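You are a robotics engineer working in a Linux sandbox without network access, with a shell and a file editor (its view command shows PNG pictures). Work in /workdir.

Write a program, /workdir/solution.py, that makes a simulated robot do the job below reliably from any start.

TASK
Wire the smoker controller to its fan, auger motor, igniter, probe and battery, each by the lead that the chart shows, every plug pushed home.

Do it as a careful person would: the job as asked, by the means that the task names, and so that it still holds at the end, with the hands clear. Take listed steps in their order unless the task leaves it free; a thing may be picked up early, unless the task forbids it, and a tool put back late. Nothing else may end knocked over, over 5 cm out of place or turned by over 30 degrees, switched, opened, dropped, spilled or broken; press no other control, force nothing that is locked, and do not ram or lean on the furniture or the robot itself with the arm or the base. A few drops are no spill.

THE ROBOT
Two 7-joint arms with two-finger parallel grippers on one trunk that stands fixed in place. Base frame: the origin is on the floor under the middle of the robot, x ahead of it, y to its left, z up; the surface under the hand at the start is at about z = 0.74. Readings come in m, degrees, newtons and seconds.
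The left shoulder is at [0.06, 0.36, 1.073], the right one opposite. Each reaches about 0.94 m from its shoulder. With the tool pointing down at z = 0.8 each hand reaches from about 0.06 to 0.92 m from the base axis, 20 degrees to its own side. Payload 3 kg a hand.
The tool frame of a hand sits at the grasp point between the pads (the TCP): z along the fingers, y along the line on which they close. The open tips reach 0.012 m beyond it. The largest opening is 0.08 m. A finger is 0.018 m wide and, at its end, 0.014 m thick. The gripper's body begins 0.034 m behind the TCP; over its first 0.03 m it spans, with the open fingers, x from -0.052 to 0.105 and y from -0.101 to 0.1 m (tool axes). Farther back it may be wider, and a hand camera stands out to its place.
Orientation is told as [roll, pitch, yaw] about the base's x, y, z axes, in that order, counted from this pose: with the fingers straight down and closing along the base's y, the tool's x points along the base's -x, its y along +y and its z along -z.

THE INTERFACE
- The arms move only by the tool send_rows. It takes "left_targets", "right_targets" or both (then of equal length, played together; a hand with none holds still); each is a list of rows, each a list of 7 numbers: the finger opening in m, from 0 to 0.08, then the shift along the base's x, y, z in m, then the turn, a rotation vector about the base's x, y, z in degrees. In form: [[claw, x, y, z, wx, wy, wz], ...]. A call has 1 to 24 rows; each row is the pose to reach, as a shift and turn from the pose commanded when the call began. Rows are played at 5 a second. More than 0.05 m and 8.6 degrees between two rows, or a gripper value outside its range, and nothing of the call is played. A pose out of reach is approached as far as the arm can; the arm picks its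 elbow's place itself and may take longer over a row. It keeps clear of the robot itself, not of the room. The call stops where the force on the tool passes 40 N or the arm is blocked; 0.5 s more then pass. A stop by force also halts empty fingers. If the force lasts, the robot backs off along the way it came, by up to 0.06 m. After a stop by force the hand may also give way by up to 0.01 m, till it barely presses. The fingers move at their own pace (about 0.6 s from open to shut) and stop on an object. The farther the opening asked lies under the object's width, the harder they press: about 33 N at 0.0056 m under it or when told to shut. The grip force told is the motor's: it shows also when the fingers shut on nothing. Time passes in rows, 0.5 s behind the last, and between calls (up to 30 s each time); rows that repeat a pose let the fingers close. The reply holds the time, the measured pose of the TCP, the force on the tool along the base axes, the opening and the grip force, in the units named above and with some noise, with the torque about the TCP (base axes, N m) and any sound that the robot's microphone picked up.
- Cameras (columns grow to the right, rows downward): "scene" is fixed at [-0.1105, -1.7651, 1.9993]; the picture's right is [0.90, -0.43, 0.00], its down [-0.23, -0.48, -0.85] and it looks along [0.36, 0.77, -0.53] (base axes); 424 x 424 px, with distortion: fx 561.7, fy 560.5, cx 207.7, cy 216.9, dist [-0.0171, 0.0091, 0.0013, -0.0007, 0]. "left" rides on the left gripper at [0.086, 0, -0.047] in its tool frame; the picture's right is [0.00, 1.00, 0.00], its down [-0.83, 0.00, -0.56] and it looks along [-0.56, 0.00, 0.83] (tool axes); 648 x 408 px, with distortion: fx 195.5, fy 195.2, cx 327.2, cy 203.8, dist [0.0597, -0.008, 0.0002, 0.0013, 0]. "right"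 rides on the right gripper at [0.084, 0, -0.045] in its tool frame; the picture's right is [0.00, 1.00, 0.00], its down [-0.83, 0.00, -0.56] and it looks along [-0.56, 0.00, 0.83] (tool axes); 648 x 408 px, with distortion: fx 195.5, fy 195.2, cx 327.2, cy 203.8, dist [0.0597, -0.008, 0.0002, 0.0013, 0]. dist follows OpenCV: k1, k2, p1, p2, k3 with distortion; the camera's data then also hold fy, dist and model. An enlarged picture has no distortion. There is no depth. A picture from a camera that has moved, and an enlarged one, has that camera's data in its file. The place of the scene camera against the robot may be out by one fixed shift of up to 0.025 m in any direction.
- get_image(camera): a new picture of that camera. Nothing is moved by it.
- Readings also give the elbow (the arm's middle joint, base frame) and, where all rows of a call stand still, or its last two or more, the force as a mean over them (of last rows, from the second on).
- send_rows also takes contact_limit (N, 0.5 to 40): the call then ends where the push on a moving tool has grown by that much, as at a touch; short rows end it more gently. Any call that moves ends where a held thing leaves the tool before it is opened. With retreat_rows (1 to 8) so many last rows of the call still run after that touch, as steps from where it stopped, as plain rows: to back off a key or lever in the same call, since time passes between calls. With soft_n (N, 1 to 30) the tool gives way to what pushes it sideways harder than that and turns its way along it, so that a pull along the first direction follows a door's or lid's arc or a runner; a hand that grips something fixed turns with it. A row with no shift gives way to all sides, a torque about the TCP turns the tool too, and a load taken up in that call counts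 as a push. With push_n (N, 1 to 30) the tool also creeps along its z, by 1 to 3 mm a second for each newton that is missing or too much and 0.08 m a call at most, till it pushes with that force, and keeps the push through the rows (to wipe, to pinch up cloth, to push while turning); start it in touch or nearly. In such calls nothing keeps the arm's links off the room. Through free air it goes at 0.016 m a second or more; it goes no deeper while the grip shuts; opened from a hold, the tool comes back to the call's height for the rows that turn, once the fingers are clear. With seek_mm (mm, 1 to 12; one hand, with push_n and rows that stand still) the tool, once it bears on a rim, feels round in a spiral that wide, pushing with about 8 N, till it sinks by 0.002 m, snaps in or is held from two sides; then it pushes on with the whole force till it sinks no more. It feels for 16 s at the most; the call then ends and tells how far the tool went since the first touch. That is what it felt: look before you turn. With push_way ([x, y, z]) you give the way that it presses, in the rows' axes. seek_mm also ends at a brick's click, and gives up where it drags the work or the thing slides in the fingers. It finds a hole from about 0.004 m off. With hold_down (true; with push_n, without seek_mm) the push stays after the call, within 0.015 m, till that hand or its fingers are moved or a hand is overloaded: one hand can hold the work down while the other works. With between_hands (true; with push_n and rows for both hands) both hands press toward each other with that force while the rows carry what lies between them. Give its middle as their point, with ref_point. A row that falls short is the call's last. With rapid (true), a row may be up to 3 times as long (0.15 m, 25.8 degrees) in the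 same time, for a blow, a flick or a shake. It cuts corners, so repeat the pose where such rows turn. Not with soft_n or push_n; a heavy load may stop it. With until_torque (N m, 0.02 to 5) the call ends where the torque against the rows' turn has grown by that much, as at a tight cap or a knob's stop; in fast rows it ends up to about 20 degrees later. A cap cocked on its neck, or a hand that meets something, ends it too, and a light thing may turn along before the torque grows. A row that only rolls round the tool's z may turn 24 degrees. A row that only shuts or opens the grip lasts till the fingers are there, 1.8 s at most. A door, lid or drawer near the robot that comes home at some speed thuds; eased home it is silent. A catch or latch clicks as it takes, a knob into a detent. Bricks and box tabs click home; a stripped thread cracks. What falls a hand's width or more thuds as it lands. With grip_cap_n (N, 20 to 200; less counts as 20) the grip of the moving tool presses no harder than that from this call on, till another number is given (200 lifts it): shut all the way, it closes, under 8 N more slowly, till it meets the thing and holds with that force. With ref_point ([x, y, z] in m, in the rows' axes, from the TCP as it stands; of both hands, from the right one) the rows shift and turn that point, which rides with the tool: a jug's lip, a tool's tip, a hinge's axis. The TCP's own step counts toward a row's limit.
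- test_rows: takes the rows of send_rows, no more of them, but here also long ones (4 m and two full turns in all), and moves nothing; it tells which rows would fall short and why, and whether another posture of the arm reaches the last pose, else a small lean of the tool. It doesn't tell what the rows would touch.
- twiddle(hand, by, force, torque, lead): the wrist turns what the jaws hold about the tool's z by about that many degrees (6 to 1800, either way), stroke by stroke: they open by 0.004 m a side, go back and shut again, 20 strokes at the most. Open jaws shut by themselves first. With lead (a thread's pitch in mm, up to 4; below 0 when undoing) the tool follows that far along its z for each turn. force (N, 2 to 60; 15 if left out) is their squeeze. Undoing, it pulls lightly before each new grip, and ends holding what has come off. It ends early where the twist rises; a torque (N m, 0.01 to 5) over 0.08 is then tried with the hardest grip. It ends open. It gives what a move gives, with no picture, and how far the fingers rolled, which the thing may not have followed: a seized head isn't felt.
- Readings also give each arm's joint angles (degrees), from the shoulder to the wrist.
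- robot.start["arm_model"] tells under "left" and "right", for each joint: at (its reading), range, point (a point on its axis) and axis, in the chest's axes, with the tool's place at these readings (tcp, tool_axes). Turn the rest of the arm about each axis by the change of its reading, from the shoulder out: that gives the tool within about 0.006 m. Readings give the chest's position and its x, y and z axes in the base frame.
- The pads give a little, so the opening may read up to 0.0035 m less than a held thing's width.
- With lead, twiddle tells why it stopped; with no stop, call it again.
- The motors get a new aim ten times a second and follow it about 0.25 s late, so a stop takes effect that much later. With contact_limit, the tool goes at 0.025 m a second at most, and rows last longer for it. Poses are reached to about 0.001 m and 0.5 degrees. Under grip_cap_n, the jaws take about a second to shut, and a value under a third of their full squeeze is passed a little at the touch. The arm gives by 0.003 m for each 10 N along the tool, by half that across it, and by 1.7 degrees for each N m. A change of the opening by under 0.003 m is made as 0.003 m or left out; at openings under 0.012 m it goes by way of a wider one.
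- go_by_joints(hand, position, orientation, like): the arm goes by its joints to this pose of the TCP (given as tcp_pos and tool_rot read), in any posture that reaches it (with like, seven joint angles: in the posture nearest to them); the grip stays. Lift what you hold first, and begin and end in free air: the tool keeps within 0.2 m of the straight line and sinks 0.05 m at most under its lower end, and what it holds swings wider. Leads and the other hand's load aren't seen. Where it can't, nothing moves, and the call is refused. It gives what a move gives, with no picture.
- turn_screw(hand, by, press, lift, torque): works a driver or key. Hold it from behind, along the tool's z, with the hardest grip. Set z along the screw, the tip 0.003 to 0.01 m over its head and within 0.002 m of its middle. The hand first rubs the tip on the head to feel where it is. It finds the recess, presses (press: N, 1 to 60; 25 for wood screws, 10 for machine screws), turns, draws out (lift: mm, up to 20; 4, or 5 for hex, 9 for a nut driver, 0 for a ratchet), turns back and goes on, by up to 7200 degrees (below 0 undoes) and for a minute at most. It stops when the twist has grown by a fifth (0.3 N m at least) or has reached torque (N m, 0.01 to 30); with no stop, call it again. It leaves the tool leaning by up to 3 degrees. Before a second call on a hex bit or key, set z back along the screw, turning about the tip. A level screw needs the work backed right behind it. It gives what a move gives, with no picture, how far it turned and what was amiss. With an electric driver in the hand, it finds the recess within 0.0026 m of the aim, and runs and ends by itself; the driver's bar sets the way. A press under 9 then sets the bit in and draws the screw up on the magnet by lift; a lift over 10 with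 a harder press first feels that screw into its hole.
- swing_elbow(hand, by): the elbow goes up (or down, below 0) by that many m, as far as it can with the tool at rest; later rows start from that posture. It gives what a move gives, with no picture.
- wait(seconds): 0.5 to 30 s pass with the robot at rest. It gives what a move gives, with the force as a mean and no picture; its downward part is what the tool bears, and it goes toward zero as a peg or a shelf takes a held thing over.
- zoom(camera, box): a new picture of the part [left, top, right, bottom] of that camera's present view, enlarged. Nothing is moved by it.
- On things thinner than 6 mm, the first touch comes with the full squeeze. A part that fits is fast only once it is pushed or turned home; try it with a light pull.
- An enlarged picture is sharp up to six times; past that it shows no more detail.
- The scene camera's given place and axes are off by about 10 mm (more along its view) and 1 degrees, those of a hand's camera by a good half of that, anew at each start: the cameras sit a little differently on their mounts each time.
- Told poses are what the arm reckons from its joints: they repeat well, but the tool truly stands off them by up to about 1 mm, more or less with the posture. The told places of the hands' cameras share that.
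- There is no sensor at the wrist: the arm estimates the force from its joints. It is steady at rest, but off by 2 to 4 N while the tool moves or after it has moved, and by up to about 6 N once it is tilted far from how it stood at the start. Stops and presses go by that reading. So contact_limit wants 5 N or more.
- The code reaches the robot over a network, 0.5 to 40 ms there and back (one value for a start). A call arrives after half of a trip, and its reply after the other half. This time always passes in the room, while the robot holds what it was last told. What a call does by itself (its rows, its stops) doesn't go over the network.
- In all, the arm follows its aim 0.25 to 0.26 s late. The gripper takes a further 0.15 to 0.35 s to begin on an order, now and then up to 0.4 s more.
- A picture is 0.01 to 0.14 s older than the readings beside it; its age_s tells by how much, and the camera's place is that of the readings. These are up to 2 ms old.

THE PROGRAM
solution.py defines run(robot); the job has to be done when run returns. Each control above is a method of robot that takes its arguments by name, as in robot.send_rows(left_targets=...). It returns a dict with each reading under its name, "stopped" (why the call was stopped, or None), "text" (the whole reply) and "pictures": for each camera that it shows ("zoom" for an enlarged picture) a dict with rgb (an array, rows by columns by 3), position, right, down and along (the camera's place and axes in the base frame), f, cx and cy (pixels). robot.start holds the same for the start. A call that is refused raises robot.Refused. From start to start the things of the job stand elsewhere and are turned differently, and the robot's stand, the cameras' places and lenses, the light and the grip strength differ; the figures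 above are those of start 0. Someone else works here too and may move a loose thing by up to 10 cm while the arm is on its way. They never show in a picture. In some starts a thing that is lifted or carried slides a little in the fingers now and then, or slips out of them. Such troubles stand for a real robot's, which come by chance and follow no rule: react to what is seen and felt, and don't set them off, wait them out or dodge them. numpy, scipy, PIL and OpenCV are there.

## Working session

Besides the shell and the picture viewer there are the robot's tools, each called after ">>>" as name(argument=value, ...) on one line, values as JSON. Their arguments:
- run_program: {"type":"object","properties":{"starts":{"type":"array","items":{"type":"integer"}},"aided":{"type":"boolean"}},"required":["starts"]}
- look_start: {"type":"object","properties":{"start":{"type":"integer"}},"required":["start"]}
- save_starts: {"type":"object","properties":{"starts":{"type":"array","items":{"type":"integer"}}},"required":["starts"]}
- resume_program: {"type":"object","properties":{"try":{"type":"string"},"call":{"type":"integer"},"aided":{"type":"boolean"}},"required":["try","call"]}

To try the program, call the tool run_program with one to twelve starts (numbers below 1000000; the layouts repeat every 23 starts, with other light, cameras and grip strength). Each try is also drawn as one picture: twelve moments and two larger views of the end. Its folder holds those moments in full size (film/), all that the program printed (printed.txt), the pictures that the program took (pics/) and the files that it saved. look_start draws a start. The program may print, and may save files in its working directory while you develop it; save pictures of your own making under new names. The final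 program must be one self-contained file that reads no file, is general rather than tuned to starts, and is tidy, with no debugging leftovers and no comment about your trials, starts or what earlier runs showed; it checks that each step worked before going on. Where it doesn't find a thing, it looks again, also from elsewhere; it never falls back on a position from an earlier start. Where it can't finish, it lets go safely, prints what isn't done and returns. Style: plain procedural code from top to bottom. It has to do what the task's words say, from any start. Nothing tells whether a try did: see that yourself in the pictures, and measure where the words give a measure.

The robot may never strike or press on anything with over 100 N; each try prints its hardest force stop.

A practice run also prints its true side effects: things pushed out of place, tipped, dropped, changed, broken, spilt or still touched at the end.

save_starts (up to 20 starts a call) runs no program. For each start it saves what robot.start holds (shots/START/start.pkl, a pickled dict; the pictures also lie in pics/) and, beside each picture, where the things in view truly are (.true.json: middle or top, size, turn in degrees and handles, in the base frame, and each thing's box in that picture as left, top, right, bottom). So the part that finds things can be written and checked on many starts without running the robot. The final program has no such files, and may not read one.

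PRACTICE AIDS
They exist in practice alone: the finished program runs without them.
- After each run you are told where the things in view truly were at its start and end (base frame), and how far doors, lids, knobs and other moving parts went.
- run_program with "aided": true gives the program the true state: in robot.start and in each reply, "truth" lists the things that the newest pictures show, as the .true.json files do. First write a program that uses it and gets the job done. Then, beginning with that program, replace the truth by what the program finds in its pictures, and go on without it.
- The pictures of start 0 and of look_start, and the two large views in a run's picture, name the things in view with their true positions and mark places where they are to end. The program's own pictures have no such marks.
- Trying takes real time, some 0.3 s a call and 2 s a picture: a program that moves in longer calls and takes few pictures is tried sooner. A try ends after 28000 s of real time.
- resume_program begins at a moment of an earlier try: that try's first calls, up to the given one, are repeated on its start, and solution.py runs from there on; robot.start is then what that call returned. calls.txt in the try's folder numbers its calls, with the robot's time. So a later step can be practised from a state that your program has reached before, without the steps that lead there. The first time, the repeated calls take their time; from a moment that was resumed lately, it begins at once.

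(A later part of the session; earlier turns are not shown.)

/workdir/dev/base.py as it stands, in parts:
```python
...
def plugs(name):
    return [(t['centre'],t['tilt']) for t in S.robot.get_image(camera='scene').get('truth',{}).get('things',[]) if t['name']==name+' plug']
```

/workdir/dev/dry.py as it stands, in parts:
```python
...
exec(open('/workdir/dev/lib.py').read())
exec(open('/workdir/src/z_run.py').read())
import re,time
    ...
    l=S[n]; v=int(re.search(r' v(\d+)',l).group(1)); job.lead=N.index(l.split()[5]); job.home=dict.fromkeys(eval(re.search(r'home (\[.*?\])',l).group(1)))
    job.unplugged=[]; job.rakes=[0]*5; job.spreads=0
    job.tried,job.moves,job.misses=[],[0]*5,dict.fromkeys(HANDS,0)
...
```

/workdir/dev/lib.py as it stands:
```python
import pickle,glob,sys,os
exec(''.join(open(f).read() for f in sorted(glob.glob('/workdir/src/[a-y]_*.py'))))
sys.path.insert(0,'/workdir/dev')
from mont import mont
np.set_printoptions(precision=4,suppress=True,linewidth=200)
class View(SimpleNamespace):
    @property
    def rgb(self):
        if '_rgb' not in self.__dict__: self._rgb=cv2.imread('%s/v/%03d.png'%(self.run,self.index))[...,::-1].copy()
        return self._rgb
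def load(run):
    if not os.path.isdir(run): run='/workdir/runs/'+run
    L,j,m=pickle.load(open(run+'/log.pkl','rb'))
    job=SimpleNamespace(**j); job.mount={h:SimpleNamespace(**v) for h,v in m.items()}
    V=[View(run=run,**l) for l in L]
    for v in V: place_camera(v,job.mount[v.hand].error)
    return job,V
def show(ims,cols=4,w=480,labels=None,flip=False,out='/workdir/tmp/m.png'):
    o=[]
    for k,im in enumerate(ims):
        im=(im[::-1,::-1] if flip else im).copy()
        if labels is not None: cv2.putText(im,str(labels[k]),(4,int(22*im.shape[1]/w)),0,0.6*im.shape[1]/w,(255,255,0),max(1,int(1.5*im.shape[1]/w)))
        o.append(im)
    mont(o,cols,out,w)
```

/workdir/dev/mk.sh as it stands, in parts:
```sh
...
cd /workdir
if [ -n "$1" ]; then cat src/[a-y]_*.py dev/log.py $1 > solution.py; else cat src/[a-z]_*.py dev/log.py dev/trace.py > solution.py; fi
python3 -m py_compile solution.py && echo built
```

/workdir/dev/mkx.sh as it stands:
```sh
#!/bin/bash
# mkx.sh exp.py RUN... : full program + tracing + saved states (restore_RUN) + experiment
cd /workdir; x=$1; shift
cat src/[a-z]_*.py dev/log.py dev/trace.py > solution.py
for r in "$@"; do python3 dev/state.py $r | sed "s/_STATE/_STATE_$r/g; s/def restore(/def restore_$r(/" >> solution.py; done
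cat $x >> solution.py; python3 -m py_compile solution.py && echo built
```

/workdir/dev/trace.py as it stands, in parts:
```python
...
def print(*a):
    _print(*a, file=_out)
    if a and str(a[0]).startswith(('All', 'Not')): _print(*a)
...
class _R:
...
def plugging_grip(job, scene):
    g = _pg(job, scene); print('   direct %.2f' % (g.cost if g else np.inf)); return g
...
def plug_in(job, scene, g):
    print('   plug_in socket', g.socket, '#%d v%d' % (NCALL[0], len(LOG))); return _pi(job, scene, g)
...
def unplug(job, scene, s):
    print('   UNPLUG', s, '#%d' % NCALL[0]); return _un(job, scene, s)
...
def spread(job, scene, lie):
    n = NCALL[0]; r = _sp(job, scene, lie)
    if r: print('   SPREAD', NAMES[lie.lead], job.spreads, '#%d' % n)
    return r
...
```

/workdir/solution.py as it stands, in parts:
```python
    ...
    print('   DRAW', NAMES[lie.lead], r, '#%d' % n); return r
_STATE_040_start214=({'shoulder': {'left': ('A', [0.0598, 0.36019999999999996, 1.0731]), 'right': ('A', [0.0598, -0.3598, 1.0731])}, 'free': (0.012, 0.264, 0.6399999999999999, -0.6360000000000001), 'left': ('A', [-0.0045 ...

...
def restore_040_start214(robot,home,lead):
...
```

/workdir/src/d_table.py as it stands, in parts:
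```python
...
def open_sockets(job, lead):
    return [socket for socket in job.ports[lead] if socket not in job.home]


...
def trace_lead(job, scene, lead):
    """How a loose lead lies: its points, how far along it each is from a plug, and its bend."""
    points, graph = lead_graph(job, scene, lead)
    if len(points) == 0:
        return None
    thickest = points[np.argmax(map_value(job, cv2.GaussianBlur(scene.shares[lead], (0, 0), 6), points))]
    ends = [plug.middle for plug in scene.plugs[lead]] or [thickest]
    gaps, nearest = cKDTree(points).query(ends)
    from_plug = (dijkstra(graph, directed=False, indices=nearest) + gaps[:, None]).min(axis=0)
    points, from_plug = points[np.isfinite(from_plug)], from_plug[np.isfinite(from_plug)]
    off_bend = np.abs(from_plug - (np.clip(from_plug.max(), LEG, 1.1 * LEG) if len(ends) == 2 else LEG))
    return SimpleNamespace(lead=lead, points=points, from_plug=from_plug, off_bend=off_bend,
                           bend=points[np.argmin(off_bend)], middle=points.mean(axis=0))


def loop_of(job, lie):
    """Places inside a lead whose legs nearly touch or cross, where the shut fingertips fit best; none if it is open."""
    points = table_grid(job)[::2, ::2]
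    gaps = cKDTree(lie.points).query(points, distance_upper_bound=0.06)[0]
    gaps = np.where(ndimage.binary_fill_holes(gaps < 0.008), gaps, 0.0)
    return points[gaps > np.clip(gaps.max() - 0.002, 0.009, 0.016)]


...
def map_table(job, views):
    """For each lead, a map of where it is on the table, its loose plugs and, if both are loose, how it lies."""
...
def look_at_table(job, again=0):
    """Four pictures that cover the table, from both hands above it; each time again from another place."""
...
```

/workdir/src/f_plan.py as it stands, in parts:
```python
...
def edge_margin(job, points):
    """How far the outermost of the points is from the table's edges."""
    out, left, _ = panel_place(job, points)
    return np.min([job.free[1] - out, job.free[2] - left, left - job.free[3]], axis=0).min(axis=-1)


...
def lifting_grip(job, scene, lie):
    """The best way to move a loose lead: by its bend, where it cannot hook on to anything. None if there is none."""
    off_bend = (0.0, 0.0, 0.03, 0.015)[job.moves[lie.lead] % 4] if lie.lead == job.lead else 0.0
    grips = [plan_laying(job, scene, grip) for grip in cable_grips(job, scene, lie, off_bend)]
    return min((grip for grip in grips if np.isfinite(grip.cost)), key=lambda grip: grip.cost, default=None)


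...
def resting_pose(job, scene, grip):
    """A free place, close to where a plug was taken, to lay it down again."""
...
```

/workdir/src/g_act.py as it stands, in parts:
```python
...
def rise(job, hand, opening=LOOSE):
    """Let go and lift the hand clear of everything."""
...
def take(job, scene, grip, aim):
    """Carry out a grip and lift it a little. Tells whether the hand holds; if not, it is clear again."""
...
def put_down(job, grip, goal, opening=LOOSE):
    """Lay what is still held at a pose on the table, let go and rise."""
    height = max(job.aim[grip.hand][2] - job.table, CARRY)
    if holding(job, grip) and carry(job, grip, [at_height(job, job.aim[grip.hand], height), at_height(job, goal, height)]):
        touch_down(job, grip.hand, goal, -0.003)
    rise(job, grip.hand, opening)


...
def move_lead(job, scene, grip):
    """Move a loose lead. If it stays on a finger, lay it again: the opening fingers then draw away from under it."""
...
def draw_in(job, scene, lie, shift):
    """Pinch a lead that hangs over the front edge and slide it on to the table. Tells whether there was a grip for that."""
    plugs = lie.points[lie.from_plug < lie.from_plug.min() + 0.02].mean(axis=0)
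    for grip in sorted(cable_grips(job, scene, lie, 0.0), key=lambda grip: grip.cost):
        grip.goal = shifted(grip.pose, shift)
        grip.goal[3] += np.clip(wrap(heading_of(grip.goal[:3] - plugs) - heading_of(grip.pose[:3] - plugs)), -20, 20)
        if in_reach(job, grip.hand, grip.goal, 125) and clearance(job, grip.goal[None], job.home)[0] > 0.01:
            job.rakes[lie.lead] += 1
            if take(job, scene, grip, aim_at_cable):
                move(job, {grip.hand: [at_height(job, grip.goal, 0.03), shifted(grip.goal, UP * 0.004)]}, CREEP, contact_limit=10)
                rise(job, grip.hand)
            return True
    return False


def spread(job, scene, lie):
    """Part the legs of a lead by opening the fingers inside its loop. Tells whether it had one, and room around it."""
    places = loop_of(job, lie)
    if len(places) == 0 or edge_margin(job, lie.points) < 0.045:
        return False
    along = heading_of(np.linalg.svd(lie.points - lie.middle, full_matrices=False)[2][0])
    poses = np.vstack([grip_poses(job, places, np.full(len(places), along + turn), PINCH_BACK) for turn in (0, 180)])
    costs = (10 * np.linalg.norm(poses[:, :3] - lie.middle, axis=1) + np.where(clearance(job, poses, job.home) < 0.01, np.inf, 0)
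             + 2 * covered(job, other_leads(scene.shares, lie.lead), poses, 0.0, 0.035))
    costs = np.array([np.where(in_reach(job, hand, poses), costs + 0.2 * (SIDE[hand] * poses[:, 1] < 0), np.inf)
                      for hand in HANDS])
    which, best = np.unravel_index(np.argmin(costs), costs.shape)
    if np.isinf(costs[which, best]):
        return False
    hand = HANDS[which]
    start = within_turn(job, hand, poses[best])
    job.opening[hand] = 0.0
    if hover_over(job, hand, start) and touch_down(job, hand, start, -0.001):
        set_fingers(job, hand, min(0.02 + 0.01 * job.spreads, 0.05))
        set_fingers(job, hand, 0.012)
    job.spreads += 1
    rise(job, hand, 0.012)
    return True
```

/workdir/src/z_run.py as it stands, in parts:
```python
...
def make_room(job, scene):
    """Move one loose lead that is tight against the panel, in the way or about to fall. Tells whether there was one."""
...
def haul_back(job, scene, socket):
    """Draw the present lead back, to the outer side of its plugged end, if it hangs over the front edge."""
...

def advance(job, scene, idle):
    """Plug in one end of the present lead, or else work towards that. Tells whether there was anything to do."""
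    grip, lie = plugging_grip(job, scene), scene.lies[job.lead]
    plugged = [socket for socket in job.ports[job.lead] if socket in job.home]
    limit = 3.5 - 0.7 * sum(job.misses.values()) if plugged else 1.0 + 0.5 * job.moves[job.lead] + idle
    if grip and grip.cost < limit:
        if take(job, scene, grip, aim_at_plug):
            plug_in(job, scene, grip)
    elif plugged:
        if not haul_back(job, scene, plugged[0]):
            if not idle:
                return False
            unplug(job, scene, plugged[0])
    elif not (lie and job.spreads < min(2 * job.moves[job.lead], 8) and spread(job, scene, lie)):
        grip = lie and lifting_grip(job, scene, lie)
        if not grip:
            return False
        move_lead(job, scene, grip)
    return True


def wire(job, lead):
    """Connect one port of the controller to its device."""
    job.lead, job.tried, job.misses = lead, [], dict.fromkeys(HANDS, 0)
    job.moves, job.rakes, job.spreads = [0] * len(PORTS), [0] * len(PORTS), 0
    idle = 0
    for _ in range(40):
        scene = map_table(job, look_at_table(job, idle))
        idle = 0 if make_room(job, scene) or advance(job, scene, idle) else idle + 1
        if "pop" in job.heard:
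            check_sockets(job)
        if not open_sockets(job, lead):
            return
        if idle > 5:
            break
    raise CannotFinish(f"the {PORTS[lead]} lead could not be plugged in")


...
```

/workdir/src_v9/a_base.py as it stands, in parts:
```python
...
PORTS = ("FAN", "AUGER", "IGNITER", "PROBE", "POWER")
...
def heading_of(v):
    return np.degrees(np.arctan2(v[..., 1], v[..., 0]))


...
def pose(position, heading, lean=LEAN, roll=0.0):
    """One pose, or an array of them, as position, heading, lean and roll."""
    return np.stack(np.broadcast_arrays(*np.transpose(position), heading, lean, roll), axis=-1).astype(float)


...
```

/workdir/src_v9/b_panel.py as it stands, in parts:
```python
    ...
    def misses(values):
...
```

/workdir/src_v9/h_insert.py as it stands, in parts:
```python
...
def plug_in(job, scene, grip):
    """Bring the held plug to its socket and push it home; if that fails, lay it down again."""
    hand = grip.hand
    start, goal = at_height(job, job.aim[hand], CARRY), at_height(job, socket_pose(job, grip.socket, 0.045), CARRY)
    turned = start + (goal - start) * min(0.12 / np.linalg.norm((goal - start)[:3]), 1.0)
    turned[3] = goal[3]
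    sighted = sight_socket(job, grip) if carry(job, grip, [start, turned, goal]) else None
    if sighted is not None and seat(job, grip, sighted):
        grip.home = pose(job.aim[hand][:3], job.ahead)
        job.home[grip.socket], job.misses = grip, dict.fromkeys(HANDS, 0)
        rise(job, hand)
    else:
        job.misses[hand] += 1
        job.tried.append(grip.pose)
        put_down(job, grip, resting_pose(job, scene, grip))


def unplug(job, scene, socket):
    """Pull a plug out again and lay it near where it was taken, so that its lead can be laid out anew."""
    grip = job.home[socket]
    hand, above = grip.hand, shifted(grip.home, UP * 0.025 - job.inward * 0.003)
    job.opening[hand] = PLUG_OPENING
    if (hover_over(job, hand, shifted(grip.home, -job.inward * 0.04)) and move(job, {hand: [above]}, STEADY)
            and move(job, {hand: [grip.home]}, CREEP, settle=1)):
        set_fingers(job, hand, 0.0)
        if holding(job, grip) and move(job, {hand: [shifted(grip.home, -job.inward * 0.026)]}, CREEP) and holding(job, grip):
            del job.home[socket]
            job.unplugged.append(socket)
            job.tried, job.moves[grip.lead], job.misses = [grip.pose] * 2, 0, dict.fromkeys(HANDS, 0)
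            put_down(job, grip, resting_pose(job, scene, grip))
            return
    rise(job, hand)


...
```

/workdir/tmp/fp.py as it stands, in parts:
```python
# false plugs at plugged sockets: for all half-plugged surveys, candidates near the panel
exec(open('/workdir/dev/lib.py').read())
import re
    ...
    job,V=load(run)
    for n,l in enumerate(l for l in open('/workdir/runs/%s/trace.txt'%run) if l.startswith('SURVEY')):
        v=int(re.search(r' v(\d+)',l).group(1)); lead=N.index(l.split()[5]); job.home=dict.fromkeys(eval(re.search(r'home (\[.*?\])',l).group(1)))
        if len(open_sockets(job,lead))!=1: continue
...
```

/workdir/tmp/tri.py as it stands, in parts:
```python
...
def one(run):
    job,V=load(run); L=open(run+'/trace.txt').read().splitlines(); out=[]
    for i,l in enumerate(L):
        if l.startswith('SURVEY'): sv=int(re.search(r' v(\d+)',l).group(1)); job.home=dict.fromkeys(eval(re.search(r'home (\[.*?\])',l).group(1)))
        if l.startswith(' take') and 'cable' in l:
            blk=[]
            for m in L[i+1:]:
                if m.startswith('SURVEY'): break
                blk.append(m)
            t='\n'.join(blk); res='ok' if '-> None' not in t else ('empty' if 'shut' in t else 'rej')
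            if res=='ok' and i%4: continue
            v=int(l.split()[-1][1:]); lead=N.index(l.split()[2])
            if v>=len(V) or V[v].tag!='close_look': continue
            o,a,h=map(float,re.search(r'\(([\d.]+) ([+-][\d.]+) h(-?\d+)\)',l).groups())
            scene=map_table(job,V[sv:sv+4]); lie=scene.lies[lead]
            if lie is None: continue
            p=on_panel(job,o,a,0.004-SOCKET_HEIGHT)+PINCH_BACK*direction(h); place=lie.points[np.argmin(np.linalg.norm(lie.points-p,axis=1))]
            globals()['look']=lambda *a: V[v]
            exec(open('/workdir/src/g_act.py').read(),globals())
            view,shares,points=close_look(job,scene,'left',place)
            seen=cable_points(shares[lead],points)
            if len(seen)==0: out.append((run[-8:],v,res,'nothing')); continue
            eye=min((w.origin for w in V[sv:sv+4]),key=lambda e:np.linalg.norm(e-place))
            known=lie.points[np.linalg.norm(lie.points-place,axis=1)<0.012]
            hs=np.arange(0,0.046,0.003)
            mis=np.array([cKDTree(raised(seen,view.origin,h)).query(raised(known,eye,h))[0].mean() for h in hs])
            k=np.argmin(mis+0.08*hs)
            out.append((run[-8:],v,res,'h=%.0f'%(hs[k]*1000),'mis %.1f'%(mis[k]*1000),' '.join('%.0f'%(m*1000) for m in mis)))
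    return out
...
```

View /workdir/tmp/m.png

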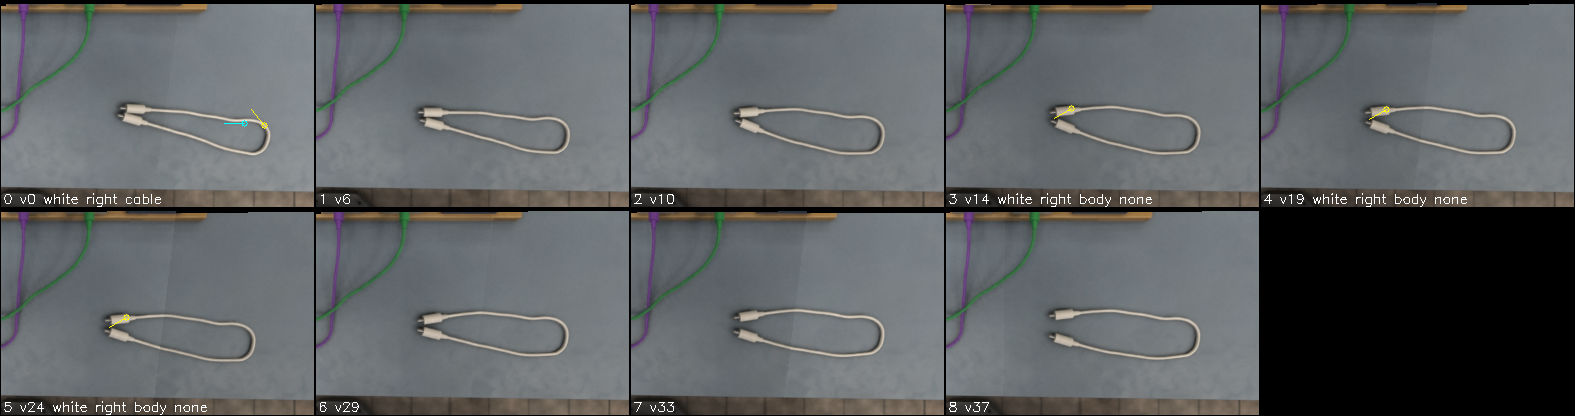

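```bash
cd /workdir; python3 - <<'E'
p='src/g_act.py'; s=open(p).read()
s=s.replace('''    plugs = lie.points[lie.from_plug < lie.from_plug.min() + 0.02].mean(axis=0)
    for grip in sorted(''','''    for grip in sorted(''')
s=s.replace("heading_of(grip.goal[:3] - plugs) - heading_of(grip.pose[:3] - plugs)","heading_of(grip.goal[:3] - lie.ends) - heading_of(grip.pose[:3] - lie.ends)")
s=s.replace("costs = (10 * np.linalg.norm(poses[:, :3] - lie.middle, axis=1)","costs = (20 * np.linalg.norm(poses[:, :3] - lie.ends, axis=1)")
s=s.replace("min(0.02 + 0.01 * job.spreads, 0.05)","0.055")
open(p,'w').write(s)
p='src/d_table.py'; s=open(p).read()
s=s.replace("bend=points[np.argmin(off_bend)], middle=points.mean(axis=0))","bend=points[np.argmin(off_bend)], middle=points.mean(axis=0), ends=np.mean(ends, axis=0))")
open(p,'w').write(s)
E
cat > tmp/x57.py <<'E'
def run(robot):
    robot = _R(robot)
    job = restore_040_start214(robot, [0,1,2,3,5,6,7,8], 4)
    job.moves[4] = 1
    scene = map_table(job, look_at_table(job))
    spread(job, scene, scene.lies[4])
    for _ in range(6):
        scene = map_table(job, look_at_table(job))
        make_room(job, scene) or advance(job, scene, 0)
        if not open_sockets(job, 4): break
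    scene = map_table(job, look_at_table(job))
E
dev/mkx.sh tmp/x57.py 040_start214; python3 - <<'E'
exec(open('/workdir/dev/lib.py').read())
import re
N=['orange','red','purple','green','white']
for run,ns in (('040_start214',range(0,26)),('040_start207',range(0,23)),('044_start214',range(9))):
    job,V=load(run); S=[l for l in open('/workdir/runs/%s/trace.txt'%run) if l.startswith('SURVEY')]
    out=[]
    for n in ns:
        l=S[n]; v=int(re.search(r' v(\d+)',l).group(1)); job.lead=N.index(l.split()[5]); job.home=dict.fromkeys(eval(re.search(r'home (\[.*?\])',l).group(1))); job.tried=[]
        scene=map_table(job,V[v:v+4]); lie=scene.lies[job.lead]
        if lie: out.append('%d:%d/%s'%(n,len(loop_of(job,lie)), '%.0f'%(1000*np.linalg.norm(scene.plugs[job.lead][0].middle-scene.plugs[job.lead][-1].middle)) if scene.plugs[job.lead] else '-'))
    print(run,' '.join(out))
E
```

```text
built
040_start214 0:0/45 1:0/45 2:0/107 3:0/106 4:0/104 5:0/34 7:0/56 8:0/66 10:0/68 11:0/66 12:0/55 14:0/63 15:0/64 17:316/21 18:130/23 19:255/21 20:202/0 21:363/20 22:335/22 23:349/23 24:265/0 25:0/37
040_start207 0:0/42 1:0/42 2:0/42 3:0/56 5:13/26 6:17/38 7:125/27 8:0/47 9:0/41 11:0/34 12:0/34 13:0/40 15:0/53 16:0/53 17:0/34 18:156/21 19:0/33 20:18/24 22:0/46
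044_start214 0:204/0 1:291/19 2:612/21 3:746/24 4:692/24 5:660/24 6:640/23 7:883/29 8:0/38
```

>>> resume_program(try="040_start214", call=455)

```text
start 214: the program ran to its end; ended at 877 s after 90 calls; force stops 0; side effects: none; picture: runs/045_start214/film.png
truly, at the start (base frame, m): orange lead middle [0.713, -0.146, 0.743]; orange plug middle [0.632, -0.235, 0.746], turned -3.0 degrees; orange plug middle [0.67, -0.257, 0.747], turned -100.0 degrees; red lead middle [0.607, 0.181, 0.742]; red plug middle [0.561, 0.291, 0.746], turned -180.0 degrees; red plug middle [0.582, 0.295, 0.746], turned 76.0 degrees; purple lead middle [0.724, -0.265, 0.744]; purple plug middle [0.701, -0.382, 0.746], turned 180.0 degrees; purple plug middle [0.744, -0.384, 0.746], turned 179.0 degrees; green lead middle [0.645, 0.29, 0.742]; green plug middle [0.639, 0.409, 0.746], turned 142.0 degrees; green plug middle [0.683, 0.403, 0.746], turned 108.0 degrees; white lead middle [0.651, -0.072, 0.742]; white plug middle [0.666, 0.047, 0.746], turned 37.0 degrees; white plug middle [0.708, 0.033, 0.746], turned 3.0 degrees
truly, at the end (base frame, m): orange lead middle [0.683, 0.265, 0.764]; orange plug middle [0.777, 0.134, 0.786], turned -92.0 degrees; orange plug middle [0.777, 0.395, 0.786], turned 93.0 degrees; red lead middle [0.669, 0.18, 0.761]; red plug middle [0.777, 0.265, 0.786], turned 87.0 degrees; red plug middle [0.777, 0.092, 0.786], turned -83.0 degrees; purple lead middle [0.667, -0.074, 0.759]; purple plug middle [0.777, -0.14, 0.786], turned 94.0 degrees; purple plug middle [0.777, 0.008, 0.786], turned 93.0 degrees; green lead middle [0.686, -0.088, 0.768]; green plug middle [0.777, 0.05, 0.786], turned 88.0 degrees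; green plug middle [0.777, -0.225, 0.786], turned -89.0 degrees; white lead middle [0.69, -0.178, 0.767]; white plug middle [0.777, -0.034, 0.786], turned -90.0 degrees; white plug middle [0.777, -0.322, 0.786], turned 82.0 degrees; wiring chart middle [1.088, 0.167, 0.873], turned -94.0 degrees
```

```bash
cd /workdir; python3 dev/brief.py 045_start214; python3 dev/seq.py 045_start214 0 8 1.5 -0.15 -0.62
```

```text
0 #5 w:
1 #10 w: dinf | adva w R s=0.22 c0.33 H6
2 #30 w: dinf SPREAD white 1 #30
3 #42 w: d0.42 | run w R body c0.42 ->9 v19 p15(-4.2) S23(-0.2)! p23(0.3)
4 #68 w: d0.39 | run w R body c0.39 ->4 v25 p15(-3.9) p23(1.3)! p24(1.4)
5 #90 w:
6 surveys
```

View /workdir/tmp/m.png

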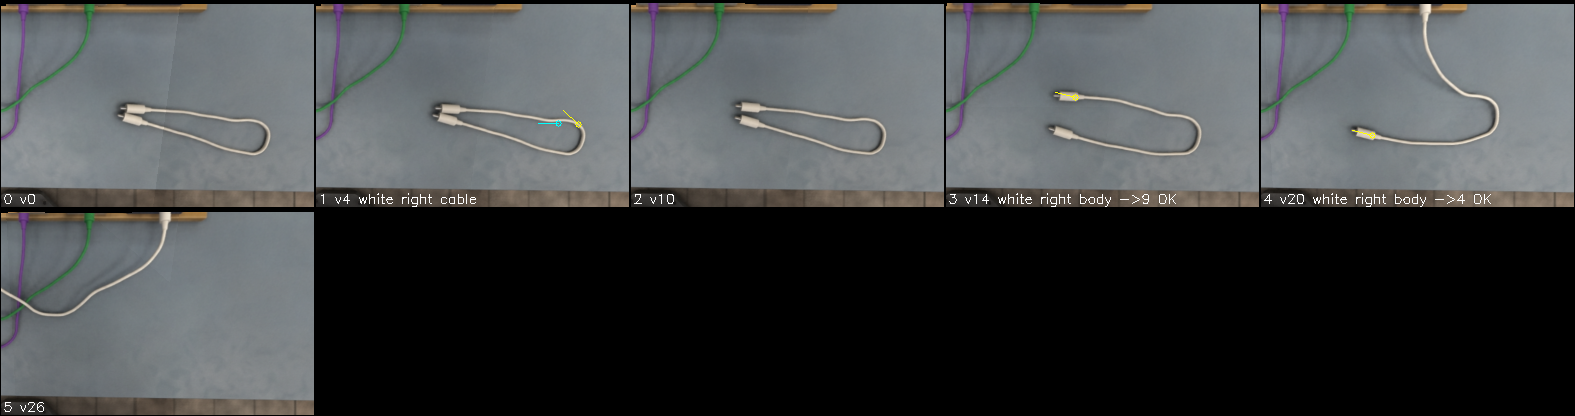

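```bash
cd /workdir; python3 - <<'E'
p='src/g_act.py'; s=open(p).read()
s=s.replace("if len(places) == 0 or edge_margin(job, lie.points) < 0.045:","if len(places) == 0 or edge_margin(job, lie.ends[None]) < 0.055:")
s=s.replace("    job.spreads += 1\n","")
open(p,'w').write(s)
p='src/z_run.py'; s=open(p).read()
a=s.index('def advance('); b=s.index('def wire(')
s=s[:a]+'''def advance(job, scene, idle):
    """Plug in one end of the present lead, or else work towards that. Tells whether there was anything to do."""
    grip, lie = plugging_grip(job, scene), scene.lies[job.lead]
    plugged = [socket for socket in job.ports[job.lead] if socket in job.home]
    limit = 3.5 - 0.7 * sum(job.misses.values()) if plugged else 1.0 + 0.5 * job.moves[job.lead] + idle
    if lie and job.just_laid and spread(job, scene, lie):
        job.just_laid = False
    elif grip and grip.cost < limit:
        if take(job, scene, grip, aim_at_plug):
            plug_in(job, scene, grip)
    elif plugged:
        return haul_back(job, scene, plugged[0]) or (idle > 0 and unplug(job, scene, plugged[0]))
    else:
        grip = lie and lifting_grip(job, scene, lie)
        if not grip:
            return False
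        move_lead(job, scene, grip)
        job.just_laid = True
    return True


'''+s[b:]
s=s.replace("job.moves, job.rakes, job.spreads = [0] * len(PORTS), [0] * len(PORTS), 0","job.moves, job.rakes, job.just_laid = [0] * len(PORTS), [0] * len(PORTS), False")
open(p,'w').write(s)
p='src/h_insert.py'; s=open(p).read()
s=s.replace('''    """Pull a plug out again and lay it near where it was taken, so that its lead can be laid out anew."""''','''    """Pull a plug out and lay it near where it was taken, so that its lead can be laid anew. Tells whether it came."""''')
s=s.replace('''            put_down(job, grip, resting_pose(job, scene, grip))
            return
    rise(job, hand)
''','''            put_down(job, grip, resting_pose(job, scene, grip))
            return True
    rise(job, hand)
    return False
''')
open(p,'w').write(s)
p='dev/trace.py'; s=open(p).read()
s=s.replace("NAMES[lie.lead], job.spreads, '#%d' % n)","NAMES[lie.lead], '#%d' % n)")
open(p,'w').write(s)
E
sed -i 's/spreads=0/just_laid=False/' dev/state.py; sed -i 's/job.spreads=0/job.just_laid=True/' dev/dry.py; python3 dev/dry.py 040_start214 "[4,18,19,20,25,26]"; cp -r src src_v10; dev/mk.sh
```

```text
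4 o [2, 2, 2, 2, 2] dinf  lift o l (0.038 -0.156 h10) -> (0.174 +0.485 h-90) hand 45 c0.92  2.4s
18 w [0, 0, 0, 0, 2] dinf  rake r (0.198 -0.094 h101)  0.5s
19 w [0, 0, 0, 0, 2] dinf  rake r (0.166 -0.388 h85)  0.5s
20 w [0, 0, 0, 0, 1] dinf  rake r (0.178 -0.444 h79)  0.5s
25 w [0, 0, 0, 0, 2] d0.55  plug r (0.175 -0.315 h108) o0.022 -> 9 c0.55  0.5s
26 w [0, 0, 0, 0, 1] d0.43  plug r (0.213 -0.335 h83) o0.026 -> 4 c0.43  0.4s
built
```

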